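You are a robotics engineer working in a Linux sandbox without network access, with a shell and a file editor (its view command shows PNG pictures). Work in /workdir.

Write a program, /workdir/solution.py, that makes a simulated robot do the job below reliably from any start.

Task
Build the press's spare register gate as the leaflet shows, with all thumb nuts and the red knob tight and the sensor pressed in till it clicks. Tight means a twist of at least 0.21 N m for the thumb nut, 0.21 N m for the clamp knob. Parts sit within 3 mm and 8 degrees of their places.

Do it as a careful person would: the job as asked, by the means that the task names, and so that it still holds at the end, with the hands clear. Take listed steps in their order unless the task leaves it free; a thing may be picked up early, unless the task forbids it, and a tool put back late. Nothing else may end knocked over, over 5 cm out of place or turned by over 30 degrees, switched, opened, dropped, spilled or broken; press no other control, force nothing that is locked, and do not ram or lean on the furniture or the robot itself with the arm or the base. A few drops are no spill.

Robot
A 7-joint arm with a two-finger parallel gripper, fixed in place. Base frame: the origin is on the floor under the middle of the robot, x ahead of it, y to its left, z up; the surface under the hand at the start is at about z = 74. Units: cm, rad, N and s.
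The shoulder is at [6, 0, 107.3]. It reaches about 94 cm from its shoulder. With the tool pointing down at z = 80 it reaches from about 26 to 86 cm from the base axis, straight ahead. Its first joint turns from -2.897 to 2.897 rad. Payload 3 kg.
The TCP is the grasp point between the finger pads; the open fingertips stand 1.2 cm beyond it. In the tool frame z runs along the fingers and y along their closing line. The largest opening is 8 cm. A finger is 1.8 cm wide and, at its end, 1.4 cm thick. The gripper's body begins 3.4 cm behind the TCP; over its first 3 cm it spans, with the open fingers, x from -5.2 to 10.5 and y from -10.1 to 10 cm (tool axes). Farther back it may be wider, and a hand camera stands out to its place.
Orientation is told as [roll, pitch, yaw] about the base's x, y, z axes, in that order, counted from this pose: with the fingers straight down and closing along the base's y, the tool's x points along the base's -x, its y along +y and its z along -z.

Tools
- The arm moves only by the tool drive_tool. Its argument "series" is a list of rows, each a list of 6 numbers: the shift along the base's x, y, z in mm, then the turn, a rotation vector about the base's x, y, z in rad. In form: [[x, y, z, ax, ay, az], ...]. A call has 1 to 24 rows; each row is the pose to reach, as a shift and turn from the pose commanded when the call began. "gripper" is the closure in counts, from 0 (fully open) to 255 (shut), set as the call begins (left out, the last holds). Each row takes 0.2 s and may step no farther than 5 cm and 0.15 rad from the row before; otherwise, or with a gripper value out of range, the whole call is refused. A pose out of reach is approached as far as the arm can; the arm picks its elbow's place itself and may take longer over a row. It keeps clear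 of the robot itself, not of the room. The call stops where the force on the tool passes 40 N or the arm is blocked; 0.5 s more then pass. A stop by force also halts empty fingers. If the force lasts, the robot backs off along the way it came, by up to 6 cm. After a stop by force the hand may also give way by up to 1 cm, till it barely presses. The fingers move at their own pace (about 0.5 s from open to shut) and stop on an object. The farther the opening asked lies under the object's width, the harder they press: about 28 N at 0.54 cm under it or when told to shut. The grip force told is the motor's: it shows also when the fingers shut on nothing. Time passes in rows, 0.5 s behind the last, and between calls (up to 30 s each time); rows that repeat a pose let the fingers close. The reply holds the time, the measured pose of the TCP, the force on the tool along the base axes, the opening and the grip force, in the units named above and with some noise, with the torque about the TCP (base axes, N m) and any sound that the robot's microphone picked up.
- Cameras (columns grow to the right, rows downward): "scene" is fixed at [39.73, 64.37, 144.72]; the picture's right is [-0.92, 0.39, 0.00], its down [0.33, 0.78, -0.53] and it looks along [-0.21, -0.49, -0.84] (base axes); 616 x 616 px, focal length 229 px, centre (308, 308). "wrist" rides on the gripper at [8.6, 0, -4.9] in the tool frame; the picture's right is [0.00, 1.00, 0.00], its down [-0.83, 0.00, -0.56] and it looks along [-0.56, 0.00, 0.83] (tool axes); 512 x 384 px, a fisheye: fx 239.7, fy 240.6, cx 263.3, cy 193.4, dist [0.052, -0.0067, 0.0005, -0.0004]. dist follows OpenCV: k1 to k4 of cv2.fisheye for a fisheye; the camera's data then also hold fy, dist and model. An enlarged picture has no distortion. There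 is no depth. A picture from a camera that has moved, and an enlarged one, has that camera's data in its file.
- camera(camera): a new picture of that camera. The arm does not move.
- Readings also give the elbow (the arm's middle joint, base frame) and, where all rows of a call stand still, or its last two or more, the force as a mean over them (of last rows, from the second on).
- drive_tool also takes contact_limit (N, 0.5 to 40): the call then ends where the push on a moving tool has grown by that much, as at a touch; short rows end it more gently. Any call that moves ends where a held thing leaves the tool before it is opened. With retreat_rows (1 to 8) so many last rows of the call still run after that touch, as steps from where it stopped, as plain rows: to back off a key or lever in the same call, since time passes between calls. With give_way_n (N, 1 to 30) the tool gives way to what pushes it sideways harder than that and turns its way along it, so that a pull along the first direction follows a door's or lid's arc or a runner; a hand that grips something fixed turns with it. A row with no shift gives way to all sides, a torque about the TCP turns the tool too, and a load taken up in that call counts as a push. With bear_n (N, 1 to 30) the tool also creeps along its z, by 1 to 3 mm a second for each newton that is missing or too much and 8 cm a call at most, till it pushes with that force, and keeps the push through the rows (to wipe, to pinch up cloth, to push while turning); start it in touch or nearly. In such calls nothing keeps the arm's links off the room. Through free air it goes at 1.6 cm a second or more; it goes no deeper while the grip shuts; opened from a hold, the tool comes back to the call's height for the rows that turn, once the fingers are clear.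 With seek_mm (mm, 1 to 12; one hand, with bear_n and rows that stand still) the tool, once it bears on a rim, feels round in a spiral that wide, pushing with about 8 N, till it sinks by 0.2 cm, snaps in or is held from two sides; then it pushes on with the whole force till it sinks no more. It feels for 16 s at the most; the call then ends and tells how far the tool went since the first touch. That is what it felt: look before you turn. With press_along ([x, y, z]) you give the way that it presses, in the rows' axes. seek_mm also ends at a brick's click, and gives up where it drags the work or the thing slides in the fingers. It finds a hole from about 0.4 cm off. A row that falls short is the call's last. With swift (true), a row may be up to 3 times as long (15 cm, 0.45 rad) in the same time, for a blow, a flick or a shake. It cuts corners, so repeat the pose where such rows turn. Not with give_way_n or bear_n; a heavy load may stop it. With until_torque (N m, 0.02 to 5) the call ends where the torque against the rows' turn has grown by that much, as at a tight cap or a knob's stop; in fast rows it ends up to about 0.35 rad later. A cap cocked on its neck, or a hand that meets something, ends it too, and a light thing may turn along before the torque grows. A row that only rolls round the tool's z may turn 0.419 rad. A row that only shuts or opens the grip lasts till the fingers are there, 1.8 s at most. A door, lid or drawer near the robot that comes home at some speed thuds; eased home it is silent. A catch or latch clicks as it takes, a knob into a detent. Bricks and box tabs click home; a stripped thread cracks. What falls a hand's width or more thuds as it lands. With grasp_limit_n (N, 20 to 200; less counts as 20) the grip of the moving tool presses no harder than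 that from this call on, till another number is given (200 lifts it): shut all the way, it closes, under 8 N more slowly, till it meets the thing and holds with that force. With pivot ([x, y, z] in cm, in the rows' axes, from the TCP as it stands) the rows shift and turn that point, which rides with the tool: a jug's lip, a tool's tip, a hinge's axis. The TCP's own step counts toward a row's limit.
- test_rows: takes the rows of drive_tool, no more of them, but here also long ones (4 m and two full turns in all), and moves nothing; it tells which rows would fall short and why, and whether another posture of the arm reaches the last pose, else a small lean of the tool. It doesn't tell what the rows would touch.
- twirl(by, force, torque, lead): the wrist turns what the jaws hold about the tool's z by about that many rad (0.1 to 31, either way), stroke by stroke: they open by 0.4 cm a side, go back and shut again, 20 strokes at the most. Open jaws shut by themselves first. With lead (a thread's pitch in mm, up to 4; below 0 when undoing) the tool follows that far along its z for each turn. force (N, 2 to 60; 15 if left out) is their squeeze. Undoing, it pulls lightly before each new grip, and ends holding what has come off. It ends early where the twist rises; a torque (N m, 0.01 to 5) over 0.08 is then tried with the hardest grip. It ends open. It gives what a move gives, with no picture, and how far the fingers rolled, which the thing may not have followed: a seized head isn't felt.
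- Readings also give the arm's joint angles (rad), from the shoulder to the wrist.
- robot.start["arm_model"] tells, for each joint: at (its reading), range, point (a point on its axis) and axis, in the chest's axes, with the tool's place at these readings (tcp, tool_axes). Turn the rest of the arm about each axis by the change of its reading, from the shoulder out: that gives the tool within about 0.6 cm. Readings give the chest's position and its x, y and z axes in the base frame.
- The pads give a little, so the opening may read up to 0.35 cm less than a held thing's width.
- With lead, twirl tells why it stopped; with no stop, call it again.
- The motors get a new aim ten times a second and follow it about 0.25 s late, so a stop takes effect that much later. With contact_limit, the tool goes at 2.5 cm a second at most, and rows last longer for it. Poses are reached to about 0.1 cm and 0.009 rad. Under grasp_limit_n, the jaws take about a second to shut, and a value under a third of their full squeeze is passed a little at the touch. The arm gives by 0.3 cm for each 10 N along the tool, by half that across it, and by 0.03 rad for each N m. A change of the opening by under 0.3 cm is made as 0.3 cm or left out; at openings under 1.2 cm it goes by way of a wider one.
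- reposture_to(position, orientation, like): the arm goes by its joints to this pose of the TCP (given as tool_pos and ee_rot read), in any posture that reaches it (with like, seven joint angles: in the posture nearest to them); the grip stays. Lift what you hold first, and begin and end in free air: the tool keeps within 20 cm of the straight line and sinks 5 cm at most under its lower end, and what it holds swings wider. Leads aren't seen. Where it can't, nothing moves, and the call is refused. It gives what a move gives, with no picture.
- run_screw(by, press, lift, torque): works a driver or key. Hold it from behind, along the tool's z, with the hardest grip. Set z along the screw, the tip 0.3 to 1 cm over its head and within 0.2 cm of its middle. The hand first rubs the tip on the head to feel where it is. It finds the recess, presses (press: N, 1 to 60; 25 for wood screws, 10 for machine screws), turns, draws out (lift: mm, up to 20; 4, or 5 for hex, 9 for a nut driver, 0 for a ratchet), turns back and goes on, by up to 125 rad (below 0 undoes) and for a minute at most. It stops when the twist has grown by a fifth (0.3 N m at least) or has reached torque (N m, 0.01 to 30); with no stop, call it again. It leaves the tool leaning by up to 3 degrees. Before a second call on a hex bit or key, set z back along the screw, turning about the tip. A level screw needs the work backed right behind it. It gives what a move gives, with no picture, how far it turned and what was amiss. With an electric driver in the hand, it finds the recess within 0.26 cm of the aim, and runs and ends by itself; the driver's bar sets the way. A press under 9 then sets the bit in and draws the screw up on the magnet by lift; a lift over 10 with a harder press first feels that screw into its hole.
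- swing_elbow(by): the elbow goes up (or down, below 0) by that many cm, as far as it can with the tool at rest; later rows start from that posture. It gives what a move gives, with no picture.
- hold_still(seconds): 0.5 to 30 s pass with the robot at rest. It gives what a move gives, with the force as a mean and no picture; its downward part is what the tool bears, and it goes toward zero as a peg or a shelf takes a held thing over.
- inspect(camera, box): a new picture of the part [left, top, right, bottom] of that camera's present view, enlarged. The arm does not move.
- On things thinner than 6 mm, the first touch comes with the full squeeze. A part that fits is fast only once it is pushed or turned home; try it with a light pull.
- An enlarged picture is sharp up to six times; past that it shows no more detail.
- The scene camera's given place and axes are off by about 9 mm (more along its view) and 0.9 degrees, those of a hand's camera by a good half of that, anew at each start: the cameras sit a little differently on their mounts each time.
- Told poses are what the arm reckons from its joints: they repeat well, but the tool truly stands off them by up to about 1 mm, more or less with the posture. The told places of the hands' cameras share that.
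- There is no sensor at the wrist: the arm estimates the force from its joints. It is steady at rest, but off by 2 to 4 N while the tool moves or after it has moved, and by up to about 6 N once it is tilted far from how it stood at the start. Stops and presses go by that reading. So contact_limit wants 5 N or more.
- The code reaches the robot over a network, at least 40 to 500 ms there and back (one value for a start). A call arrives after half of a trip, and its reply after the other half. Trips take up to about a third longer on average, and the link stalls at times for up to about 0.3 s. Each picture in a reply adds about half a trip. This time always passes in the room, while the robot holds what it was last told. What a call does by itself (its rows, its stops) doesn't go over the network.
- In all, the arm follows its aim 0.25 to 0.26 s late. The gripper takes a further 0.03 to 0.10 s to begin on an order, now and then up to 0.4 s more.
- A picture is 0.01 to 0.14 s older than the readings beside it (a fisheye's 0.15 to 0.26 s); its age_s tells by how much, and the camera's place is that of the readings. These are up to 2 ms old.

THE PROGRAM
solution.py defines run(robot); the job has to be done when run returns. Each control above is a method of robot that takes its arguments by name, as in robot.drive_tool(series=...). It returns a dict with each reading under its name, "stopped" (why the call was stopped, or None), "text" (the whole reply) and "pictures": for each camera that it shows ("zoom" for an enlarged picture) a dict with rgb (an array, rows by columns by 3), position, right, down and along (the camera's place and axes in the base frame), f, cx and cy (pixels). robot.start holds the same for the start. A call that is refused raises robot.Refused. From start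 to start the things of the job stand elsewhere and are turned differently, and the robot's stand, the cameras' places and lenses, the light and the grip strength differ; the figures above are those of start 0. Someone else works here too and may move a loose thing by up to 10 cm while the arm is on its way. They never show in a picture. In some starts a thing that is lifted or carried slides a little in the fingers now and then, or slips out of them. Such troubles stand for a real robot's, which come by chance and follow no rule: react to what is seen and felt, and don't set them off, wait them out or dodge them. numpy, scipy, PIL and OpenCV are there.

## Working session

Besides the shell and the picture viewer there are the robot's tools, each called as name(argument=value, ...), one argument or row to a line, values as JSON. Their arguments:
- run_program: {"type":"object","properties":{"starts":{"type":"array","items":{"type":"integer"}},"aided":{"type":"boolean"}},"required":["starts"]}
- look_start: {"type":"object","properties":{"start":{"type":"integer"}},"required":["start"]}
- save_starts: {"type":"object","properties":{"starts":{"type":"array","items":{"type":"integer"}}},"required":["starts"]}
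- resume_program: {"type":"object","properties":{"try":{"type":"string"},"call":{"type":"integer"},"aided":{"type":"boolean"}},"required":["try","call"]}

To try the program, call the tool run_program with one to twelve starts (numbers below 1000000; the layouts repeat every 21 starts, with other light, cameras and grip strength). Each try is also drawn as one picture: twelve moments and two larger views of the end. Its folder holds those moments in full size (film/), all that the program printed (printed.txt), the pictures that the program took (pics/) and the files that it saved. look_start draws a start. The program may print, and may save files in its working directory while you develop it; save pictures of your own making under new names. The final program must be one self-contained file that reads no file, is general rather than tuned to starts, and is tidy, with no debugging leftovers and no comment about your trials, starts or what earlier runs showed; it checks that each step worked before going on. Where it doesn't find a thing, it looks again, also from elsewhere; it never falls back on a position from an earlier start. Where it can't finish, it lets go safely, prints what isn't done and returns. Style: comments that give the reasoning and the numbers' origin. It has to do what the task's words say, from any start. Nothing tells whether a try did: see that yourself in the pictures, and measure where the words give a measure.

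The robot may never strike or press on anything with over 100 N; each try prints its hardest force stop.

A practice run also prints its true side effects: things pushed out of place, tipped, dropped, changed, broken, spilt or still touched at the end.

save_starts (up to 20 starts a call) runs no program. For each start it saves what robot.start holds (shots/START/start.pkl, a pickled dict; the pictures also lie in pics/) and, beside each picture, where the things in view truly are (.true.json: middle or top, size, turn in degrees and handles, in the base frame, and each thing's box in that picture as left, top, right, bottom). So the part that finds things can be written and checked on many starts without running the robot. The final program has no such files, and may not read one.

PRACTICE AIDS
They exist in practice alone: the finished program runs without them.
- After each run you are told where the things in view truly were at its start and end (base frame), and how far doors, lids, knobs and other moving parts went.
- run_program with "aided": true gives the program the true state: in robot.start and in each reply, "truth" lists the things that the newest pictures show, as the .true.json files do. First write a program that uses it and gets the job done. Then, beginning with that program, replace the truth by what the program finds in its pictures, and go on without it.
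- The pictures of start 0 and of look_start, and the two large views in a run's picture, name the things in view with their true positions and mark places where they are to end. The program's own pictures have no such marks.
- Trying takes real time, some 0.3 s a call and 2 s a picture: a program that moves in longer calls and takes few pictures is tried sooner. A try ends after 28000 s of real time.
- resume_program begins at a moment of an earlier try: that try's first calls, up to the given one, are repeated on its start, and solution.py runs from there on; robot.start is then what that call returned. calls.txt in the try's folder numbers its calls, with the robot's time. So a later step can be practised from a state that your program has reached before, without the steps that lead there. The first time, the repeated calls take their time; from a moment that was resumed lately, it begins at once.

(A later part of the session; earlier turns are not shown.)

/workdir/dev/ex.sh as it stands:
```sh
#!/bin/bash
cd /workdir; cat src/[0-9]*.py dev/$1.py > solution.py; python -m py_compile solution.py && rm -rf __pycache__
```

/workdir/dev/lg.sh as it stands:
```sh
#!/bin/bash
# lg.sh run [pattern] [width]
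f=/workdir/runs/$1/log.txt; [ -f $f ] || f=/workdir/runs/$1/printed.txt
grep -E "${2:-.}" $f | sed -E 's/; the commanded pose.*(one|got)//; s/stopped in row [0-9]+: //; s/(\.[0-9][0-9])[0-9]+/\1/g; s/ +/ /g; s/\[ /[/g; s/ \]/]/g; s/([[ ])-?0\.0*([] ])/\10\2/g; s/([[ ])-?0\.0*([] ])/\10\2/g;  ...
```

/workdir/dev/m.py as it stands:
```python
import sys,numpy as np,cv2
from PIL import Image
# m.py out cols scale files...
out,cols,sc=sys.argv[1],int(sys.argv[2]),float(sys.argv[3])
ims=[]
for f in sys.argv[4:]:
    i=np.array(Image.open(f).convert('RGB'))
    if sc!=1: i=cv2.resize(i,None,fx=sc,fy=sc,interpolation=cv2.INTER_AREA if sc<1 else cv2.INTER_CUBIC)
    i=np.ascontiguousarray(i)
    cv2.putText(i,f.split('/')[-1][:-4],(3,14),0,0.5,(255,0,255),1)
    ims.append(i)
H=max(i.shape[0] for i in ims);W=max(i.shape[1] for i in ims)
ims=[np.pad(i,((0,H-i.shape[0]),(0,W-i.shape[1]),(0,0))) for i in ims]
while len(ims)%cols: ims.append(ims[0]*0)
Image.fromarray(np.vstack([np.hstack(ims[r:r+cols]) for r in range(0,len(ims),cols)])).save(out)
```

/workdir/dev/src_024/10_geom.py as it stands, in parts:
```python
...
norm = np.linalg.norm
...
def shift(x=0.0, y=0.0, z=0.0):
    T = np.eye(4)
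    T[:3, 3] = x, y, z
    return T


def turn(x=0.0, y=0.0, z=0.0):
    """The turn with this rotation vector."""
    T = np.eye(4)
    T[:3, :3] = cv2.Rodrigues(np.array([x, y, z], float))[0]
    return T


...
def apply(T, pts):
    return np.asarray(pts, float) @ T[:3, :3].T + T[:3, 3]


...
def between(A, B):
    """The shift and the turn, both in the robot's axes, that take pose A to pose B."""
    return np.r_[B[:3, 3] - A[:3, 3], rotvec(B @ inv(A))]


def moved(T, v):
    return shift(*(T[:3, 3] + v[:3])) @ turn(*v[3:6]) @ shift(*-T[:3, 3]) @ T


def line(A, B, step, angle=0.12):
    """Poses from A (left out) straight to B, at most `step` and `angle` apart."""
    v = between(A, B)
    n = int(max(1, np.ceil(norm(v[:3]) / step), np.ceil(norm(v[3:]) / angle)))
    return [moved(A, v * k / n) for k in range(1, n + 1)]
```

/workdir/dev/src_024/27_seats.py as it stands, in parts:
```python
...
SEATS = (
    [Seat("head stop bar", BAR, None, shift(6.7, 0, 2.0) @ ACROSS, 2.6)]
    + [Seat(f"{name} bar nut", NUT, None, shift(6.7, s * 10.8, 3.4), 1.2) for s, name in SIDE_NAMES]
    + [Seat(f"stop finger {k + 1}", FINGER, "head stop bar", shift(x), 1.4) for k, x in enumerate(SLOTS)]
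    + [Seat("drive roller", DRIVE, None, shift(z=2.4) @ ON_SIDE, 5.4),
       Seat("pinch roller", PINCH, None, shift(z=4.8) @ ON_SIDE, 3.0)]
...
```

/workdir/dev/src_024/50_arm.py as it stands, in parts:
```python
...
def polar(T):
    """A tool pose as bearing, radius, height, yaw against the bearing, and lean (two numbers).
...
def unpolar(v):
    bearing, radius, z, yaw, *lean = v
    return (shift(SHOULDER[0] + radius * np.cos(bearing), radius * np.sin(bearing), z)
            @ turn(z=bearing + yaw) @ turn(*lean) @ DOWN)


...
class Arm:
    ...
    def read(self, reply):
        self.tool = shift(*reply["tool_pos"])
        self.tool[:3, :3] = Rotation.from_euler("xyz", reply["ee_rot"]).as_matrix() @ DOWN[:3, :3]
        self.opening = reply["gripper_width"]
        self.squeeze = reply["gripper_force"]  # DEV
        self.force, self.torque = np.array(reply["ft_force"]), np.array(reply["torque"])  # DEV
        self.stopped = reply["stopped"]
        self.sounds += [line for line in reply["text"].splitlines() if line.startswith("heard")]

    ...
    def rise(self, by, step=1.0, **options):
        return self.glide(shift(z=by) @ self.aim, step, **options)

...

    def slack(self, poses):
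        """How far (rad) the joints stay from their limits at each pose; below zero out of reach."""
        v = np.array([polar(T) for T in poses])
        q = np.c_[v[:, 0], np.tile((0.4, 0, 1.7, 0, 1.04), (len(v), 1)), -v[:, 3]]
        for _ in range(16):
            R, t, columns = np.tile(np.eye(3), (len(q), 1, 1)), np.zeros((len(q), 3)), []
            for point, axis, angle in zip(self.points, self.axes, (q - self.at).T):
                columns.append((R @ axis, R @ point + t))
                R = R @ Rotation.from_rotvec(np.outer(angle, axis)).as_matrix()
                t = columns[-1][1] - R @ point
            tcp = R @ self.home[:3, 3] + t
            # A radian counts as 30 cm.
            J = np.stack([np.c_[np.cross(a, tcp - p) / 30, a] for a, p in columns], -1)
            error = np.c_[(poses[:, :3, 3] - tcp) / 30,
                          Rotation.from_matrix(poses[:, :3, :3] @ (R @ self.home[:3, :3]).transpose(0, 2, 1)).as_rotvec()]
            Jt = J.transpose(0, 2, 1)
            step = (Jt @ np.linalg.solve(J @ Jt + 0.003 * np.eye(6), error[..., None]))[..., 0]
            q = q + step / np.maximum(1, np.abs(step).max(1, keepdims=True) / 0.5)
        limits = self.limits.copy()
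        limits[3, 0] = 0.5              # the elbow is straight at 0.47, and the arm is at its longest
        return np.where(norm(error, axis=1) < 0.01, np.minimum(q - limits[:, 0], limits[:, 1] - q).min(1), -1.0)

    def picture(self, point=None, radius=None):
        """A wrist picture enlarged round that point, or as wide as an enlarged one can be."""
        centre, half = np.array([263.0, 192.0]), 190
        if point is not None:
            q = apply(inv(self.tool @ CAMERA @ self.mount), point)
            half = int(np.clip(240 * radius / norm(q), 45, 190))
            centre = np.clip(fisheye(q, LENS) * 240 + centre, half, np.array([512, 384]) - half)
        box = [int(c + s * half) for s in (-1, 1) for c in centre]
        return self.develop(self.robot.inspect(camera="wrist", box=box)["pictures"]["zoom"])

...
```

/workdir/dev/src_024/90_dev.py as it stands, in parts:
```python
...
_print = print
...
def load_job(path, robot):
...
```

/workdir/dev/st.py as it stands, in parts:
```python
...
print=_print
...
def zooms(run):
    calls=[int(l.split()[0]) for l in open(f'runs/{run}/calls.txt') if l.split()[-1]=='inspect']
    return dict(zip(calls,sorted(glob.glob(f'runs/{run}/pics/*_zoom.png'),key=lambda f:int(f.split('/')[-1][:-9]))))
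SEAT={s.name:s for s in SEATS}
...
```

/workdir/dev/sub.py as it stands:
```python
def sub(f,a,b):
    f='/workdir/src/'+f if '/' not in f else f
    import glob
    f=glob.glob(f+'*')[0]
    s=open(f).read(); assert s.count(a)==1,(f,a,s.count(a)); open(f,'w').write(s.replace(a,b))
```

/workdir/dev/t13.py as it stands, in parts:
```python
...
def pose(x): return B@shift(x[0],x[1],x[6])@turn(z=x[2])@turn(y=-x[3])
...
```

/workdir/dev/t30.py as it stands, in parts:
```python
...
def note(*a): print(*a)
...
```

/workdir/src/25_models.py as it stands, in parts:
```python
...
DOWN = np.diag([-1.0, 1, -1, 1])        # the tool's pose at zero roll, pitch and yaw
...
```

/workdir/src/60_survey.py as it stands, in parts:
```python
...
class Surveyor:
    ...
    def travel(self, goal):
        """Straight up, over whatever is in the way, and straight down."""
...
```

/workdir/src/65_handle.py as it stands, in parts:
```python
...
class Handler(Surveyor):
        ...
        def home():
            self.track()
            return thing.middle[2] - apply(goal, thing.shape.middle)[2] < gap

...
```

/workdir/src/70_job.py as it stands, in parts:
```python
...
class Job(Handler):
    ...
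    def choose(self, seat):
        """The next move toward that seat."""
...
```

run_program(
  starts=[1,3,4,5,6,7],
  aided=true,
)

```text
start 1: the program ran to its end; ended at 1354 s after 752 calls; force stops 0; side effects: none; picture: runs/025_start1/film.png
truly, at the start (base frame, cm): drive roller middle [-1.5, 72.9, 76.6], turned 41.0 degrees; pinch roller middle [-5.4, 77.4, 76.6], turned 41.0 degrees; bridge bar middle [8.1, 69.2, 74.6], turned 41.0 degrees; head stop bar middle [11.2, 60.3, 74.7], turned 45.0 degrees; stop finger middle [49.8, 38.6, 76.6], turned -47.0 degrees; stop finger middle [53.6, 34.6, 76.6], turned -47.0 degrees; stop finger middle [57.5, 30.5, 76.6], turned -47.0 degrees; stop finger middle [61.4, 26.4, 76.6], turned -47.0 degrees; bearing block middle [7.9, 37.5, 76.2], turned -42.0 degrees; pinch spring middle [49.1, 48.6, 75.0], turned 12.0 degrees; bearing block middle [43.8, 16.9, 76.2], turned -55.0 degrees; pinch spring middle [50.3, 22.5, 75.0], turned 70.0 degrees; side guide middle [30.3, 18.3, 74.7], turned 112.0 degrees; jogger pad middle [51.1, 14.2, 75.1], turned -27.0 degrees; clamp knob middle [46.2, 44.0, 74.8], turned -138.0 degrees; sheet sensor middle [36.8, 28.4, 75.1], turned -52.0 degrees
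truly, at the end (base frame, cm): drive roller middle [26.6, 47.8, 76.4], turned -45.0 degrees; pinch roller middle [26.5, 47.8, 78.8], turned -45.0 degrees; bridge bar middle [25.1, 46.2, 85.5], turned -45.0 degrees; head stop bar middle [31.3, 52.5, 76.7], turned 135.0 degrees; stop finger middle [32.7, 51.1, 78.0], turned -45.0 degrees; stop finger middle [29.9, 53.9, 78.0], turned -45.0 degrees; stop finger middle [35.6, 48.3, 78.0], turned -45.0 degrees; stop finger middle [27.1, 56.7, 78.0], turned -45.0 degrees; bearing block middle [34.3, 40.0, 81.6], turned -45.0 degrees; bearing block middle [18.9, 55.4, 81.6], turned -45.0 degrees; side guide middle [28.9, 34.0, 78.3], turned -45.0 degrees; jogger pad middle [12.8, 50.1, 78.7], turned -45.0 degrees; clamp knob middle [27.3, 32.4, 79.8], turned 105.0 degrees; sheet sensor middle [23.9, 45.0, 85.9], turned -90.0 degrees; thumb nut middle [38.9, 44.8, 78.2], turned -89.0 degrees; thumb nut middle [35.8, 38.5, 86.9], turned -119.0 degrees
583 heard: snap
The gate is built.
real 1311s

start 3: the program ran to its end; ended at 1158 s after 644 calls; force stops 0; side effects: none; picture: runs/025_start3/film.png
truly, at the start (base frame, cm): drive roller middle [16.0, 70.4, 76.6], turned 37.0 degrees; pinch roller middle [12.4, 75.2, 76.6], turned 37.0 degrees; bridge bar middle [10.3, 43.1, 74.6], turned -42.0 degrees; head stop bar middle [22.5, 64.7, 74.7], turned 41.0 degrees; stop finger middle [55.1, 39.4, 76.6], turned -44.0 degrees; stop finger middle [59.1, 35.5, 76.6], turned -44.0 degrees; stop finger middle [63.2, 31.6, 76.6], turned -44.0 degrees; stop finger middle [67.2, 27.8, 76.6], turned -44.0 degrees; bearing block middle [49.0, 20.1, 76.2], turned 152.0 degrees; pinch spring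 middle [44.7, 24.5, 75.0], turned 85.0 degrees; bearing block middle [68.2, 46.4, 76.2], turned -38.0 degrees; pinch spring middle [43.3, 28.2, 75.0], turned 117.0 degrees; side guide middle [39.1, 19.9, 74.7], turned 112.0 degrees; jogger pad middle [31.3, 24.2, 75.1], turned -12.0 degrees; clamp knob middle [59.2, 44.7, 74.8], turned -148.0 degrees; sheet sensor middle [56.6, 0.9, 75.1], turned -169.0 degrees
truly, at the end (base frame, cm): drive roller middle [33.6, 47.7, 76.4], turned -45.0 degrees; pinch roller middle [33.6, 47.8, 78.8], turned -45.0 degrees; bridge bar middle [32.2, 46.3, 85.5], turned -45.0 degrees; head stop bar middle [38.3, 52.5, 76.7], turned 135.0 degrees; stop finger middle [42.6, 48.3, 78.0], turned -45.0 degrees; stop finger middle [39.8, 51.0, 78.0], turned -45.0 degrees; stop finger middle [37.0, 53.9, 78.0], turned -45.0 degrees; stop finger middle [34.2, 56.8, 78.0], turned -45.0 degrees; bearing block middle [25.9, 55.4, 81.6], turned -135.0 degrees; pinch spring middle [41.4, 40.0, 83.8], turned 115.0 degrees; bearing block middle [41.3, 40.0, 81.6], turned 135.0 degrees; pinch spring middle [25.8, 55.5, 83.8], turned 132.0 degrees; side guide middle [39.1, 19.9, 74.7], turned 112.0 degrees; jogger pad middle [19.8, 50.1, 78.7], turned -45.0 degrees; clamp knob middle [59.2, 44.7, 74.8], turned -148.0 degrees; sheet sensor middle [30.9, 45.1, 85.9], turned -99.0 degrees
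600 heard: snap
side guide: the arm did not get where it should: out of reach
side guide: the arm did not get where it should: out of reach
side guide: the arm did not get where it should: out of reach
side guide: the arm did not get where it should: out of reach
side guide: the arm did not get where it should: out of reach
side guide: the arm did not get where it should: out of reach
side guide: the arm did not get where it should: out of reach
side guide: the arm did not get where it should: out of reach
Stopped: the side guide failed 8 times.
Not done: side guide, clamp knob.
real 1181s

start 4: the program ran to its end; ended at 1504 s after 732 calls; force stops 0; side effects: none; picture: runs/025_start4/film.png
truly, at the start (base frame, cm): drive roller middle [12.3, 79.5, 76.6], turned 46.0 degrees; pinch roller middle [8.0, 83.6, 76.6], turned 46.0 degrees; bridge bar middle [16.0, 70.8, 74.6], turned 41.0 degrees; head stop bar middle [21.7, 63.9, 74.7], turned -126.0 degrees; stop finger middle [63.0, 48.2, 76.6], turned -45.0 degrees; stop finger middle [67.0, 44.2, 76.6], turned -45.0 degrees; stop finger middle [71.0, 40.3, 76.6], turned -45.0 degrees; stop finger middle [75.0, 36.3, 76.6], turned -45.0 degrees; bearing block middle [56.1, 23.6, 76.2], turned 34.0 degrees; pinch spring middle [52.6, 35.0, 75.0], turned -120.0 degrees; bearing block middle [55.6, 38.4, 76.2], turned -175.0 degrees; side guide middle [46.0, 27.4, 74.7], turned -22.0 degrees; jogger pad middle [28.3, 40.7, 75.1], turned -47.0 degrees; clamp knob middle [34.7, 36.1, 74.8], turned 161.0 degrees; sheet sensor middle [49.0, 18.4, 75.1], turned -112.0 degrees; thumb nut middle [53.3, 63.6, 74.8], turned -51.0 degrees
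truly, at the end (base frame, cm): drive roller middle [40.6, 54.8, 76.4], turned 135.0 degrees; pinch roller middle [40.6, 54.8, 78.8], turned -45.0 degrees; bridge bar middle [39.3, 53.3, 85.5], turned -45.0 degrees; head stop bar middle [45.4, 59.6, 76.7], turned -45.0 degrees; stop finger middle [46.9, 58.2, 78.0], turned -45.0 degrees; stop finger middle [44.0, 61.0, 78.0], turned -45.0 degrees; stop finger middle [49.7, 55.4, 78.0], turned -45.0 degrees; stop finger middle [41.2, 63.8, 78.0], turned -45.0 degrees; bearing block middle [33.0, 62.5, 81.6], turned -135.0 degrees; side guide middle [43.0, 40.9, 78.3], turned -45.0 degrees; jogger pad middle [26.9, 57.1, 78.7], turned -45.0 degrees; clamp knob middle [41.4, 39.5, 79.8], turned 169.0 degrees; sheet sensor middle [38.0, 52.1, 85.9], turned -92.0 degrees; thumb nut middle [49.9, 45.5, 86.9], turned 22.0 degrees; thumb nut middle [31.4, 64.1, 86.9], turned 100.0 degrees; thumb nut middle [53.0, 51.9, 78.2], turned -35.0 degrees
594 heard: snap
The gate is built.
real 1374s

start 5: the program ran to its end; ended at 1336 s after 724 calls; force stops 0; side effects: none; picture: runs/025_start5/film.png
truly, at the start (base frame, cm): drive roller middle [56.7, 60.2, 76.6], turned 0.0 degrees; pinch roller middle [56.7, 66.2, 76.6], turned 0.0 degrees; bridge bar middle [60.8, 52.5, 74.6], turned 0.0 degrees; head stop bar middle [58.6, 45.0, 74.7], turned -2.0 degrees; stop finger middle [74.8, 3.7, 76.6], turned -82.0 degrees; stop finger middle [75.6, -1.9, 76.6], turned -82.0 degrees; stop finger middle [76.3, -7.4, 76.6], turned -82.0 degrees; stop finger middle [77.1, -13.0, 76.6], turned -82.0 degrees; bearing block middle [59.8, -13.2, 76.2], turned -82.0 degrees; pinch spring middle [49.0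, 1.3, 75.0], turned 34.0 degrees; bearing block middle [64.7, 25.6, 76.8], turned 27.0 degrees; pinch spring middle [73.8, 27.1, 75.0], turned 53.0 degrees; side guide middle [43.6, 13.7, 74.7], turned -136.0 degrees; jogger pad middle [56.6, -1.8, 75.1], turned -60.0 degrees; clamp knob middle [44.6, -8.9, 74.8], turned 69.0 degrees; sheet sensor middle [44.7, -16.7, 75.1], turned 35.0 degrees
truly, at the end (base frame, cm): drive roller middle [62.5, 25.1, 76.4], turned -90.0 degrees; pinch roller middle [62.5, 25.0, 78.8], turned -90.0 degrees; bridge bar middle [60.5, 25.0, 85.5], turned -90.0 degrees; head stop bar middle [69.3, 25.0, 76.7], turned 90.0 degrees; stop finger middle [69.3, 19.0, 78.0], turned -90.0 degrees; stop finger middle [69.2, 23.0, 78.0], turned -90.0 degrees; stop finger middle [69.3, 27.0, 78.0], turned -90.0 degrees; stop finger middle [69.3, 31.0, 78.0], turned -90.0 degrees; bearing block middle [62.4, 14.1, 81.6], turned 0.0 degrees; bearing block middle [62.4, 35.9, 81.6], turned 0.0 degrees; side guide middle [54.5, 13.7, 78.3], turned 90.0 degrees; jogger pad middle [54.4, 36.4, 78.7], turned -90.0 degrees; clamp knob middle [52.2, 13.6, 79.8], turned 106.0 degrees; sheet sensor middle [58.7, 25.0, 85.9], turned -104.0 degrees; thumb nut middle [62.5, 38.1, 86.9], turned 40.0 degrees; thumb nut middle [69.2, 35.8, 78.2], turned -31.0 degrees
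591 heard: snap
The gate is built.
real 1287s

start 6: the program ran to its end; ended at 1466 s after 745 calls; force stops 0; side effects: none; picture: runs/025_start6/film.png
truly, at the start (base frame, cm): drive roller middle [83.4, 4.2, 76.6], turned -38.0 degrees; pinch roller middle [87.0, 9.0, 76.6], turned -38.0 degrees; bridge bar middle [76.6, -2.3, 74.6], turned -45.0 degrees; head stop bar middle [69.1, -4.8, 74.7], turned -47.0 degrees; stop finger middle [46.6, -44.5, 76.6], turned -126.0 degrees; stop finger middle [43.3, -49.0, 76.6], turned -126.0 degrees; stop finger middle [40.0, -53.5, 76.6], turned -126.0 degrees; stop finger middle [36.7, -58.1, 76.6], turned -126.0 degrees; bearing block middle [23.3, -37.2, 76.2], turned -171.0 degrees; pinch spring middle [42.2, -11.4, 75.0], turned -172.0 degrees; bearing block middle [58.8, -40.3, 76.2], turned 39.0 degrees; pinch spring middle [29.5, -43.6, 75.0], turned -154.0 degrees; side guide middle [37.7, -23.8, 74.7], turned -47.0 degrees; jogger pad middle [15.7, -40.9, 75.1], turned 128.0 degrees; clamp knob middle [36.1, -35.7, 74.8], turned 117.0 degrees; sheet sensor middle [49.7, -61.4, 75.1], turned -53.0 degrees
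truly, at the end (base frame, cm): drive roller middle [58.4, -23.0, 76.4], turned -135.0 degrees; pinch roller middle [58.4, -23.0, 78.8], turned -135.0 degrees; bridge bar middle [56.8, -21.6, 85.5], turned -135.0 degrees; head stop bar middle [63.1, -27.8, 76.7], turned 45.0 degrees; stop finger middle [61.7, -29.2, 78.0], turned -135.0 degrees; stop finger middle [64.5, -26.4, 78.0], turned -135.0 degrees; stop finger middle [58.8, -32.0, 78.0], turned -135.0 degrees; stop finger middle [67.4, -23.5, 78.0], turned -135.0 degrees; bearing block middle [66.0, -15.3, 81.6], turned 135.0 degrees; bearing block middle [50.6, -30.7, 81.6], turned -45.0 degrees; side guide middle [44.6, -25.3, 78.3], turned -135.0 degrees; jogger pad middle [60.7, -9.3, 78.7], turned 45.0 degrees; clamp knob middle [43.0, -23.8, 79.8], turned 145.0 degrees; sheet sensor middle [55.6, -20.3, 85.9], turned 170.0 degrees; thumb nut middle [49.1, -32.2, 86.9], turned 114.0 degrees; thumb nut middle [67.6, -13.7, 86.9], turned -74.0 degrees
610 heard: snap
The gate is built.
real 1384s

start 7: the program ran to its end; ended at 1196 s after 554 calls; force stops 0; side effects: none; picture: runs/025_start7/film.png
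truly, at the start (base frame, cm): drive roller middle [3.5, 76.3, 76.6], turned 36.0 degrees; pinch roller middle [-0.1, 81.1, 76.6], turned 36.0 degrees; bridge bar middle [5.4, 65.9, 74.6], turned 45.0 degrees; head stop bar middle [7.5, 57.0, 74.7], turned 49.0 degrees; stop finger middle [49.3, 40.7, 76.6], turned -41.0 degrees; stop finger middle [53.5, 37.0, 76.6], turned -41.0 degrees; stop finger middle [57.8, 33.3, 76.6], turned -41.0 degrees; stop finger middle [62.0, 29.6, 76.6], turned -41.0 degrees; bearing block middle [59.8, 40.4, 76.2], turned -48.0 degrees; pinch spring middle [48.7, 19.3, 75.0], turned -162.0 degrees; bearing block middle [32.0, 26.4, 76.2], turned -5.0 degrees; pinch spring middle [56.5, 17.1, 75.0], turned -42.0 degrees; side guide middle [31.2, 18.7, 74.7], turned 14.0 degrees; jogger pad middle [39.5, 11.0, 75.1], turned -26.0 degrees; clamp knob middle [18.2, 29.7, 74.8], turned -6.0 degrees; sheet sensor middle [71.3, 40.2, 75.1], turned 125.0 degrees
truly, at the end (base frame, cm): drive roller middle [26.5, 47.7, 76.4], turned -45.0 degrees; pinch roller middle [26.5, 47.7, 78.8], turned -45.0 degrees; bridge bar middle [25.2, 46.2, 85.5], turned -45.0 degrees; head stop bar middle [31.2, 52.5, 76.7], turned 135.0 degrees; stop finger middle [35.5, 48.3, 78.0], turned -46.0 degrees; stop finger middle [32.7, 51.1, 78.0], turned -45.0 degrees; stop finger middle [29.9, 53.9, 78.0], turned -46.0 degrees; stop finger middle [27.0, 56.7, 78.0], turned -46.0 degrees; side guide middle [31.2, 18.7, 74.7], turned 14.0 degrees; jogger pad middle [39.5, 11.0, 75.1], turned -26.0 degrees; clamp knob middle [18.2, 29.7, 74.8], turned -6.0 degrees; sheet sensor middle [71.3, 40.2, 75.1], turned 125.0 degrees; thumb nut middle [38.9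, 37.4, 75.1], turned -20.0 degrees; thumb nut middle [23.6, 60.1, 78.2], turned -9.0 degrees; thumb nut middle [17.3, 57.0, 86.9], turned -47.0 degrees; thumb nut middle [38.9, 44.8, 78.2], turned -59.0 degrees
bridge bar: the fingers did not get hold of the bridge bar
left bridge nut: the arm did not get where it should: stopped in row 8: the held thing left the tool; the commanded pose is now the measured one
right bridge nut: no way was found to take a thumb nut
right bridge nut: no way was found to take a thumb nut
right bridge nut: no way was found to take a thumb nut
right bridge nut: no way was found to take a thumb nut
right bridge nut: no way was found to take a thumb nut
right bridge nut: no way was found to take a thumb nut
right bridge nut: no way was found to take a thumb nut
right bridge nut: no way was found to take a thumb nut
Stopped: the right bridge nut failed 8 times.
Not done: right bridge nut, sheet sensor, jogger pad, side guide, clamp knob.
real 1202s
```

```bash
cd /workdir; dev/lg.sh 025_start3 "STOP|PRINT|plan" 170 | tail -21 | head -8; echo; dev/lg.sh 025_start7 "STOP|PRINT|plan|found|gone" 170 | sed -n '38,62p'; for r in 1 4 5 6; do echo == $r; dev/lg.sh 025_start$r "STOP|PRINT|sought|plan.*\]$|in hand [.0-9]+ \[.*( |-|\[)(\.[3-9]|1\.)[0-9]*[] ].*\]? -?[.0-9]+ [.0-9]+ T" 130; done
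```

```text
397 plan pinch spring .22 [44.69 24.35 74.91] pitch 0 False
414 plan bridge bar 1.27 [10.44 43.11 74.59] pitch 15.06 False
431 plan thumb nut .33 [54.98 19.28 74.71] pitch 0 False
490 plan thumb nut 1.38 [81.11 40.47 74.71] pitch 29.99 [50.65 13.76 73.98]
504 plan thumb nut .33 [50.65 13.76 74.78] pitch 0 False
561 plan sheet sensor .09 [56.65 .77 75.01] pitch 0 [50.65 13.73 75.08]
576 plan sheet sensor 2.34 [50.65 10.93 75.08] pitch 45.0 False
600 PRINT 600 heard: snap

447 STOP the held thing left the tool
447 PRINT left bridge nut: the arm did not get where it should: the held thing left the tool
453 found thumb nut [1.57 -16.14 1.61] [0 0 -1.] .55
453 plan thumb nut .57 [45.59 45.89 74.75] pitch 0 False
510 PRINT right bridge nut: no way was found to take a thumb nut
516 PRINT right bridge nut: no way was found to take a thumb nut
522 PRINT right bridge nut: no way was found to take a thumb nut
528 PRINT right bridge nut: no way was found to take a thumb nut
534 PRINT right bridge nut: no way was found to take a thumb nut
540 PRINT right bridge nut: no way was found to take a thumb nut
546 PRINT right bridge nut: no way was found to take a thumb nut
552 PRINT right bridge nut: no way was found to take a thumb nut
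552 PRINT Stopped: the right bridge nut failed 8 times.
554 PRINT Not done: right bridge nut, sheet sensor, jogger pad, side guide, clamp knob.
554 PRINT real 1202s
== 1
276 sought it [-.10 0 -.06 0 0 0] [-.5 3.1 1.8]
364 sought it [-.03 .11 -.20 0 0 0] [-.8 0 1.9]
480 plan thumb nut .74 [18.81 29.65 74.84] pitch 14.99 [-.39 54.70 74.05]
575 sought it [-.05 -.13 -.09 0 0 .01] [.2 -.3 .3]
583 PRINT 583 heard: snap
622 sought it [-.03 -.09 .09 0 0 0] [-.7 -1.1 2.6]
752 PRINT The gate is built.
752 PRINT real 1311s
== 4
586 sought it [-.08 -.25 -.08 .01 0 0] [.6 2.2 .1]
594 PRINT 594 heard: snap
613 sought it [-.09 -.10 0 0 0 0] [-.5 3.4 1.8]
632 sought it [0 -.14 .01 0 0 0] [-.2 3. -2.2]
732 PRINT The gate is built.
732 PRINT real 1374s
== 5
26 plan bearing block .05 [64.68 25.62 76.79] pitch .01 [54.58 4.98 73.95]
259 sought it [0 .13 -.11 0 0 0] [-.1 -.6 1.3]
278 sought it [-.07 .27 -.06 0 0 -.01] [-.5 -.4 1.3]
314 sought it [.01 .16 -.11 .01 0 0] [-1.9 -.7 2.7]
495 plan thumb nut .43 [85.69 -17.86 74.74] pitch 15.0 [60.68 -12.98 73.95]
583 sought it [-.08 .11 -.07 .01 0 0] [.2 -.7 2.1]
591 PRINT 591 heard: snap
628 sought it [-.08 .03 .05 0 0 0] [-.1 -1.1 .4]
724 PRINT The gate is built.
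724 PRINT real 1287s
== 6
248 sought it [.01 .11 -.07 0 -.01 0] [1.3 .7 -1.5]
284 sought it [.15 .09 -.04 0 0 0] [.5 0 -.4]
303 sought it [.17 .16 -.05 0 -.01 0] [-.5 -.4 -.9]
357 sought it [.10 .17 -.11 -.01 .01 0] [1.2 -.5 .8]
494 plan thumb nut 3.88 [43.97 -31.78 74.83] pitch 15.00 [28.64 -41.37 74.00]
572 plan sheet sensor .02 [49.70 -61.42 75.11] pitch 0 [61.17 2.48 75.14]
604 sought it [-.12 .06 -.13 0 0 0] [2.1 .3 2.]
610 PRINT 610 heard: snap
745 PRINT The gate is built.
745 PRINT real 1384s
```

```bash
cd /workdir; dev/lg.sh 025_start3 "STOP|PRINT|plan" 170 | tail -14 | head -5; dev/lg.sh 025_start7 "^\[4[0-5][0-9] " 150 | head -40; sed -n 441,448p runs/025_start7/calls.txt | tr '\n' ';'; python dev/m.py view/a.png 3 0.8 $(python - <<'EOF'
exec(open('/workdir/dev/st.py').read())
Z=zooms('025_start7'); print(Z[451],Z[453])
EOF
) $(ls runs/025_start7/v40*take.jpg runs/025_start7/v39*take.jpg | tail -1)
```

```text
600 PRINT 600 heard: snap
603 plan jogger pad 1.03 [31.35 24.15 75.03] pitch 15.00 False
620 plan side guide .80 [39.22 19.77 74.60] pitch 14.99 False
621 PRINT side guide: the arm did not get where it should: out of reach
624 PRINT side guide: the arm did not get where it should: out of reach
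401 in hand .94 [-.01 0 0] 0 1.51 T[.08 -.05 0] 0
402 carrier .70 [-.01 .01 0] [0 0 0]
404 lowered True [.01 .04 .07 0 0 0] [.5 1. 3.4]
407 sits right spring .90 .88 [-.10 .01 .04] [.01 0 0] T[.12 -.11 .03] 2
407 ===== bridge bar real 855s
407 plan bridge bar .70 [5.25 65.89 74.55] pitch .05 False
410 far .98 [.05 -.02 .01 0 0 0]
412 near .90 [.02 -.04 .03 0 0 0] low -.01 T[.13 .06 .02] 0
413 down the force on the tool changed by as much as was asked [.01 .04 1.08 0 0 0] [-.9 .2 2.7]
413 shut 7.13 6.4 [-.9 .2 2.7] .1
414 PRINT bridge bar: the fingers did not get hold of the bridge bar
420 gone bridge bar .0
420 found bridge bar [-9.88 23.86 -.04] [0 0 1.] .97
420 plan bridge bar 1.74 [4.03 56.37 74.55] pitch 0 False
423 far .98 [.11 -.02 0 0 0 0]
425 near .89 [.07 .01 .02 0 0 0] low 0 T[.1 .01 .02] 0
426 down None [.06 -.04 -.04 0 0 0] [-1. -.4 -1.1]
427 shut 6.35 6.4 [-.9 -.3 -1.2] 40.6
429 in hand .89 [.03 -.02 .04] 0 6.35 T[.17 .05 .02] 0
431 in hand .89 [.06 0 -.01] 0 6.35 T[.18 -.15 .07] 0
432 carrier .78 [-.02 -.02 0] [0 0 0]
434 lowered True [.01 .05 -.02 0 0 0] [-1.1 1.6 -1.6]
437 sits bridge bar .87 .74 [0 -.03 -.01] [0 0 0] T[.19 -.13 .05] 0
437 ===== left bridge nut real 903s
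437 plan thumb nut .45 [41.15 21.17 74.78] pitch 0 False
440 far .71 [0 -.04 .03 0 0 0]
442 near .76 [.03 -.02 .04 0 0 0] low .06 
443 down None [.01 .01 .01 0 0 0] [-.3 .3 1.]
444 shut 2.7 2.8 [-.4 .8 1.2] 40.0
446 in hand .73 [0 0 -.04] 0 2.7 
447 STOP the held thing left the tool
447 PRINT left bridge nut: the arm did not get where it should: the held thing left the tool
453 found thumb nut [1.57 -16.14 1.61] [0 0 -1.] .55
453 plan thumb nut .57 [45.59 45.89 74.75] pitch 0 False
456 far .61 [-.08 .03 .02 0 0 0]
458 near .81 [-.08 .03 .05 0 0 0] low .04 
459 down None [.04 .01 -.04 0 0 0] [-.3 -.1 1.1]
441 881.4 s drive_tool;442 881.8 s inspect;443 884.8 s drive_tool;444 886.2 s drive_tool;445 888.2 s drive_tool;446 888.5 s inspect;447 891.5 s drive_tool;448 893.9 s drive_tool;ls: cannot access 'runs/025_start7/v40*take.jpg': No such file or directory
```

View /workdir/view/a.png

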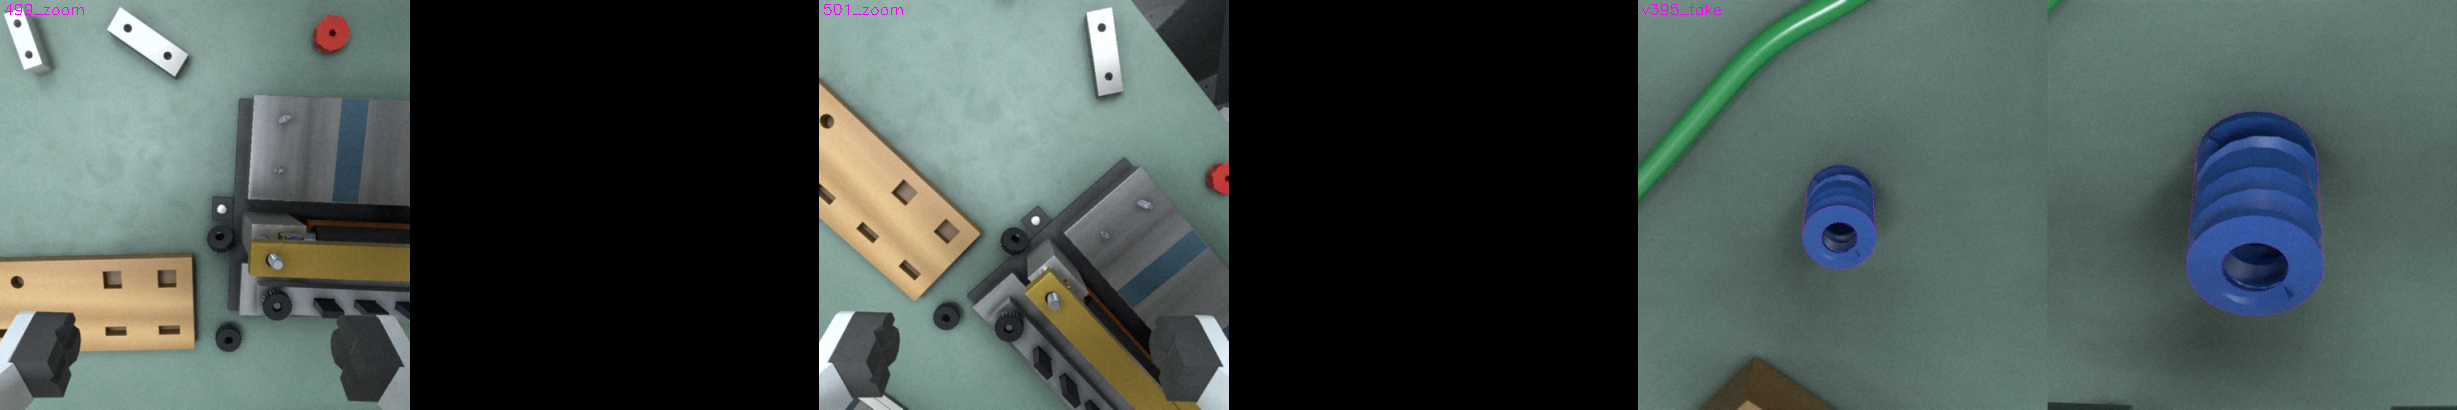

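```bash
cd /workdir; cat > dev/t32.py <<'EOF'
exec(open('/workdir/dev/st.py').read())
j=load_job('runs/025_start3/state620.pkl',None)
p=j.choose(SEAT['side guide'])
class Stop(Exception): pass
def follow(poses,**k):
    P=np.array(poses); sl=j.arm.slack(P)
    for T,s in list(zip(P,sl))[::2]: print(polar(T).round(2),round(s,2))
    raise Stop
j.arm.follow=follow
print(polar(j.arm.tool),polar(j.arm.aim))
try: j.travel(shift(z=10)@p.thing.pose@p.grasp)
except Stop: pass
EOF
python dev/t32.py; sed -n 618,630p runs/025_start3/calls.txt | tr '\n' ';'; dev/lg.sh 025_start3 "^\[6[12][0-9]" 250
```

```text
[ 1.302 51.779 82.32  -0.515  0.002 -0.272] [ 1.302 51.839 82.338 -0.514  0.001 -0.272]
[ 1.3  51.84 84.35 -0.51  0.   -0.27] 0.57
[ 1.3  51.84 86.35 -0.51  0.   -0.27] 0.57
[ 1.23 50.65 86.92 -0.2   0.   -0.27] 0.49
[ 1.16 49.47 91.25  0.12  0.   -0.27] 0.45
[ 1.09 48.28 91.25  0.44  0.   -0.27] 0.44
[ 1.02 47.1  90.79  0.76  0.   -0.27] 0.44
[ 0.95 45.91 86.66  1.08  0.   -0.27] 0.46
[ 0.88 44.72 86.66  1.39  0.   -0.27] 0.47
[ 0.81 43.54 86.66  1.71  0.   -0.27] 0.48
[ 0.75 42.35 86.65  2.03  0.   -0.26] 0.49
[ 0.68 41.17 86.65  2.35  0.   -0.26] 0.49
[ 0.61 39.98 85.5   2.67  0.   -0.26] 0.47
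[ 0.54 38.8  85.5   2.98  0.   -0.26] 0.45
[ 0.54 38.8  85.5   2.98  0.   -0.26] 0.45
618 1131.3 s drive_tool;619 1133.0 s drive_tool;620 1133.1 s inspect;621 1136.6 s drive_tool;622 1137.4 s drive_tool;623 1138.7 s drive_tool;624 1139.6 s drive_tool;625 1140.8 s drive_tool;626 1141.8 s drive_tool;627 1142.7 s drive_tool;628 1143.6 s drive_tool;629 1144.6 s drive_tool;630 1145.5 s drive_tool;610 shut 1.75 1.8 [0 -.3 .4] 30.0
612 in hand .87 [-.01 .02 .01] 0 1.75 T[-.01 .08 .04] 0
614 in hand .90 [-.01 0 0] 0 1.75 T[.06 -.07 0] 0
615 carrier .69 [-.04 .03 .11] [0 0 0]
617 lowered True [-.01 .02 .01 0 0 0] [1.4 -1.2 .9]
620 sits jogger pad .93 .95 [-.07 .01 .14] [0 0 0] T[.01 .06 -.03] 0
620 ===== side guide real 1169s
620 plan side guide .80 [39.22 19.77 74.60] pitch 14.99 False
621 PRINT side guide: the arm did not get where it should: out of reach
624 PRINT side guide: the arm did not get where it should: out of reach
627 PRINT side guide: the arm did not get where it should: out of reach
```

```bash
cd /workdir; echo /workdir/runs/025_start3/state620.pkl > dev/resume.txt; cat > dev/e30.py <<'EOF'

def _run(robot):
    job = Job(robot); arm = job.arm
    _print(robot.start["joint angles"], robot.start["elbow"])
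    p = job.choose([s for s in SEATS if s.name == "side guide"][0])
    real = arm.drive
    def drive(poses, **o):
        rows = np.round([between(arm.aim, T) * (10, 10, 10, 1, 1, 1) for T in poses], 5).tolist()
        _print(len(rows), "TEST", robot.test_rows(series=rows)["text"][:500])
        r = robot.drive_tool(series=rows, **o); arm.read(r); arm.aim = poses[-1]
        _print(r["text"][:900], polar(arm.tool))
    arm.drive = drive
    try: job.travel(shift(z=10) @ p.thing.pose @ p.grasp)
    except Trouble as t: _print(t)
    arm.rise(4)
EOF
dev/ex.sh e30
```

```text
(no output)
```

resume_program(
  try="025_start3",
  call=620,
  aided=true,
)

```text
start 3: the program ran to its end; ended at 1139 s after 4 calls; force stops 0; side effects: none; picture: runs/026_start3/film.png
truly, at the start (base frame, cm): drive roller middle [16.0, 70.4, 76.6], turned 37.0 degrees; pinch roller middle [12.4, 75.2, 76.6], turned 37.0 degrees; bridge bar middle [10.3, 43.1, 74.6], turned -42.0 degrees; head stop bar middle [22.5, 64.7, 74.7], turned 41.0 degrees; stop finger middle [55.1, 39.4, 76.6], turned -44.0 degrees; stop finger middle [59.1, 35.5, 76.6], turned -44.0 degrees; stop finger middle [63.2, 31.6, 76.6], turned -44.0 degrees; stop finger middle [67.2, 27.8, 76.6], turned -44.0 degrees; bearing block middle [49.0, 20.1, 76.2], turned 152.0 degrees; pinch spring middle [44.7, 24.5, 75.0], turned 85.0 degrees; bearing block middle [68.2, 46.4, 76.2], turned -38.0 degrees; pinch spring middle [43.3, 28.2, 75.0], turned 117.0 degrees; side guide middle [39.1, 19.9, 74.7], turned 112.0 degrees; jogger pad middle [31.3, 24.2, 75.1], turned -12.0 degrees; clamp knob middle [59.2, 44.7, 74.8], turned -148.0 degrees; sheet sensor middle [56.6, 0.9, 75.1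], turned -169.0 degrees
truly, at the end (base frame, cm): drive roller middle [33.6, 47.7, 76.4], turned -45.0 degrees; pinch roller middle [33.6, 47.8, 78.8], turned -45.0 degrees; bridge bar middle [32.2, 46.3, 85.5], turned -45.0 degrees; head stop bar middle [38.3, 52.5, 76.7], turned 135.0 degrees; stop finger middle [42.6, 48.3, 78.0], turned -45.0 degrees; stop finger middle [39.8, 51.0, 78.0], turned -45.0 degrees; stop finger middle [37.0, 53.9, 78.0], turned -45.0 degrees; stop finger middle [34.2, 56.8, 78.0], turned -45.0 degrees; bearing block middle [25.9, 55.4, 81.6], turned -135.0 degrees; pinch spring middle [41.4, 40.0, 83.8], turned 115.0 degrees; bearing block middle [41.3, 40.0, 81.6], turned 135.0 degrees; pinch spring middle [25.8, 55.5, 83.8], turned 132.0 degrees; jogger pad middle [19.8, 50.1, 78.7], turned -45.0 degrees; clamp knob middle [59.2, 44.7, 74.8], turned -148.0 degrees; sheet sensor middle [30.9, 45.1, 85.9], turned -99.0 degrees; thumb nut middle [46.0, 44.8, 78.2], turned -106.0 degrees
[1.136, 0.627, 0.386, 1.923, 2.335, -0.545, -1.817] [13.61, 23.69, 128.4]
24 TEST would fall short: row 11, 12, 13, 14, 15, 16, 17, 18, 19, 20, 21, 22, 23, 24 (row 11: joint 5, 6 at its end (1 is at the shoulder); short by 1.8 cm and 0.122 rad; another posture of the arm reaches the last pose)
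time: 1138.2
tool_pos: [29.32, 41.48, 91.15]
ee_rot: [-0.01, -0.281, 1.656]
ft_force: [-0.9, 0.7, -0.6]
torque: [-0.13, -0.13, -0.02]
gripper_width: 2.23
gripper_force: 0.1
joint angles: [0.339, 0.442, 0.777, 2.021, 2.864, -0.572, -3.552]
elbow: [21.9, 11.69, 133.29]
out of reach, approached as far as the arm can: row 11 (row 11: joint 5, 6 at its end (1 is at the shoulder); short by 1.8 cm and 0.122 rad)
joints allow a turn about the tool's z of: [5.585, -0.175]
chest position: [0.01, -0.02, 107.29]
chest axes: [[1.0, -0.0001, 0.0], [0.0001, 1.0, 0.0], [0.0, 0.0, 1.0]] [ 1.059 47.586 91.15   0.596 -0.01  -0.281]
the arm did not get where it should: out of reach
4 TEST would fall short: row 1, 2, 3, 4 (row 1: joint 5, 6 at its end (1 is at the shoulder); short by 0.9 cm and 0.0 rad; another posture of the arm reaches the last pose)
time: 1139.1
tool_pos: [29.33, 41.44, 91.26]
ee_rot: [-0.011, -0.281, 1.66]
ft_force: [-1.0, 0.1, -1.0]
torque: [0.01, -0.19, -0.1]
gripper_width: 2.23
gripper_force: 0.0
joint angles: [0.335, 0.44, 0.78, 2.021, 2.864, -0.574, -3.553]
elbow: [21.79, 11.6, 133.4]
out of reach, approached as far as the arm can: row 1 (row 1: joint 5, 6 at its end (1 is at the shoulder); short by 0.9 cm and 0.0 rad)
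joints allow a turn about the tool's z of: [5.585, -0.175]
chest position: [0.01, -0.02, 107.29]
chest axes: [[1.0, 0.0, 0.0], [0.0, 1.0, 0.0], [0.0, 0.0, 1.0]] [ 1.058 47.556 91.26   0.6   -0.011 -0.281]
real 654s
```

```bash
cd /workdir; python - <<'EOF'
exec(open('dev/sub.py').read())
s=open('src/50_arm.py').read(); a=s.index("    def slack("); b=s.index("    def picture(")
open('src/50_arm.py','w').write(s[:a]+'''    def forward(self, q):
        """For each row of joint angles: the tool's pose, and how it moves with them (a radian counting as 30 cm)."""
        R, t, columns = np.tile(np.eye(3), (len(q), 1, 1)), np.zeros((len(q), 3)), []
        for point, axis, angle in zip(self.points, self.axes, (q - self.at).T):
            columns.append((R @ axis, R @ point + t))
            R = R @ Rotation.from_rotvec(np.outer(angle, axis)).as_matrix()
            t = columns[-1][1] - R @ point
        tools = np.tile(np.eye(4), (len(q), 1, 1))
        tools[:, :3, :3], tools[:, :3, 3] = R @ self.home[:3, :3], R @ self.home[:3, 3] + t
        return tools, np.stack([np.c_[np.cross(a, tools[:, :3, 3] - p) / 30, a] for a, p in columns], -1)

    def posture(self, poses):
        """The joint angles that reach each pose with the elbow up and the wrist unwound, and whether they do."""
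        v = np.array([polar(T) for T in poses])
        q = np.c_[v[:, 0], np.tile((0.4, 0, 1.7, 0, 1.04), (len(v), 1)), -v[:, 3]]
        for _ in range(16):
            tools, J = self.forward(q)
            error = np.c_[(poses - tools)[:, :3, 3] / 30,
                          Rotation.from_matrix(poses[:, :3, :3] @ tools[:, :3, :3].transpose(0, 2, 1)).as_rotvec()]
            Jt = J.transpose(0, 2, 1)
            step = (Jt @ np.linalg.solve(J @ Jt + 0.003 * np.eye(6), error[..., None]))[..., 0]
            q = q + step / np.maximum(1, np.abs(step).max(1, keepdims=True) / 0.5)
        return q, norm(error, axis=1) < 0.01

    def slack(self, poses):
        """How far (rad) the joints stay from their limits at each pose; below zero out of reach."""
        q, reached = self.posture(poses)
        limits = self.limits.copy()
        limits[3, 0] = 0.5              # the elbow is straight at 0.47, and the arm is at its longest
        return np.where(reached, np.minimum(q - limits[:, 0], limits[:, 1] - q).min(1), -1.0)

'''+s[b:])
sub('50','''        self.opening = reply["gripper_width"]
''','''        self.joints, self.opening = np.array(reply["joint angles"]), reply["gripper_width"]
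''')
EOF
cat > dev/e31.py <<'EOF'

def _run(robot):
    arm = Arm(robot); rng = np.random.default_rng(1)
    goals = []
    while len(goals) < 110:
        T = unpolar((rng.uniform(-1.3, -0.5), rng.choice([rng.uniform(31, 50), rng.uniform(42, 70)]), rng.uniform(84, 89), rng.uniform(-1.9, 3.5), 0, np.radians(rng.choice([-30, -15, 0, 0, 0, 15, 15, 15, 30, 45]) * -1)))
        if arm.slack(np.array([T, shift(z=-8) @ T])).min() > 0.25: goals.append(T)
    def reset():
        T = unpolar((polar(arm.tool)[0], 50, 108, 0, 0, 0)); q = arm.posture(T[None])[0][0]
        arm.read(robot.reposture_to(position=T[:3, 3].tolist(), orientation=Rotation.from_matrix((T @ DOWN)[:3, :3]).as_euler("xyz").tolist(), like=q.tolist())); arm.aim, arm.trust = arm.tool, 0
    def dense(P):
        out = [arm.aim]
        for T in P: out += line(out[-1], T, 4.5, 0.14)
        return out[1:]
    def pathA(goal):
        a, b = polar(arm.aim), polar(goal); n = int(max(norm((b - a)[:3] * (60, 1, 1)) / 4, (abs(b[0] + b[3] - a[0] - a[3]) + norm((b - a)[4:])) / 0.13)) + 1
        return a, b, n
    def A(goal):
        a, b, n = pathA(goal); return [unpolar(v) for v in np.linspace(a, b, n + 1)[1:]]
    def B(goal):
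        a, b, n = pathA(goal)
        def rot(v, s): v = v.copy(); v[4:] = apply(turn(z=s * v[3]), (*v[4:], 0))[:2]; return v
        return [unpolar(rot(v, -1)) for v in np.linspace(rot(a, 1), rot(b, 1), n + 1)[1:]]
    def C(goal):
        n = pathA(goal)[2]
        P = arm.forward(np.linspace(arm.joints, arm.posture(goal[None])[0][0], n + 1))[0]
        e0, e1 = between(P[0], arm.aim), between(P[-1], goal)
        return [moved(T, e0 + (e1 - e0) * k / n) for k, T in enumerate(P)][1:]
    arm.follow(dense(A(unpolar((-0.9, 50, 112, 0, 0, 0)))))
    for f in (A, B, C):
        reset(); short = bad = around = 0
        for k, goal in enumerate(goals):
            q0 = arm.joints
            arm.follow(dense(f(goal)) + [goal]); ok = norm(between(arm.tool, goal)) < 0.5; q1 = arm.joints
            if ok: arm.follow(line(goal, shift(z=-8) @ goal, 2) + line(shift(z=-8) @ goal, goal, 2)); ok = norm(between(arm.tool, goal)) < 0.5
            q = arm.joints
            note(f.__name__, k, ok, polar(goal)[[1, 3, 5]], "nom", arm.posture(goal[None])[0][0][2:], "was", q0[4:6], "at", q1[4:6], "then", q[2:])
            around += abs(q[4]) > 1.6
            if not ok or (abs(q[4]) > 1.9 and q[5] < 0):
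                short += not ok; bad += ok; reset()
        _print(f.__name__, "short", short, "bad", bad, "around", around)
EOF
dev/ex.sh e31
```

```text
(no output)
```

run_program(
  starts=[3],
  aided=true,
)

```text
start 3: the program ran to its end; ended at 2177 s after 751 calls; force stops 0; side effects: none; picture: runs/027_start3/film.png
truly, at the start (base frame, cm): drive roller middle [16.0, 70.4, 76.6], turned 37.0 degrees; pinch roller middle [12.4, 75.2, 76.6], turned 37.0 degrees; bridge bar middle [10.3, 43.1, 74.6], turned -42.0 degrees; head stop bar middle [22.5, 64.7, 74.7], turned 41.0 degrees; stop finger middle [55.1, 39.4, 76.6], turned -44.0 degrees; stop finger middle [59.1, 35.5, 76.6], turned -44.0 degrees; stop finger middle [63.2, 31.6, 76.6], turned -44.0 degrees; stop finger middle [67.2, 27.8, 76.6], turned -44.0 degrees; bearing block middle [49.0, 20.1, 76.2], turned 152.0 degrees; pinch spring middle [44.7, 24.5, 75.0], turned 85.0 degrees; bearing block middle [68.2, 46.4, 76.2], turned -38.0 degrees; pinch spring middle [43.3, 28.2, 75.0], turned 117.0 degrees; side guide middle [39.1, 19.9, 74.7], turned 112.0 degrees; jogger pad middle [31.3, 24.2, 75.1], turned -12.0 degrees; clamp knob middle [59.2, 44.7, 74.8], turned -148.0 degrees; sheet sensor middle [56.6, 0.9, 75.1], turned -169.0 degrees
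truly, at the end (base frame, cm): drive roller middle [16.0, 70.4, 76.6], turned 37.0 degrees; pinch roller middle [12.4, 75.2, 76.6], turned 37.0 degrees; bridge bar middle [10.3, 43.1, 74.6], turned -42.0 degrees; head stop bar middle [22.5, 64.7, 74.7], turned 41.0 degrees; stop finger middle [55.1, 39.4, 76.6], turned -44.0 degrees; stop finger middle [59.1, 35.5, 76.6], turned -44.0 degrees; bearing block middle [49.0, 20.1, 76.2], turned 152.0 degrees; pinch spring middle [44.7, 24.5, 75.0], turned 85.0 degrees; bearing block middle [68.2, 46.4, 76.2], turned -38.0 degrees; pinch spring middle [43.3, 28.2, 75.0], turned 117.0 degrees; side guide middle [39.1, 19.9, 74.7], turned 112.0 degrees; jogger pad middle [31.3, 24.2, 75.1], turned -12.0 degrees; clamp knob middle [59.2, 44.7, 74.8], turned -148.0 degrees; sheet sensor middle [56.6, 0.9, 75.1], turned -169.0 degrees; thumb nut middle [71.0, 36.1, 74.8], turned -119.0 degrees; thumb nut middle [54.9, 19.4, 74.8], turned -144.0 degrees
A short 0 bad 0 around 0
B short 0 bad 0 around 0
C short 0 bad 0 around 0
real 825s
```

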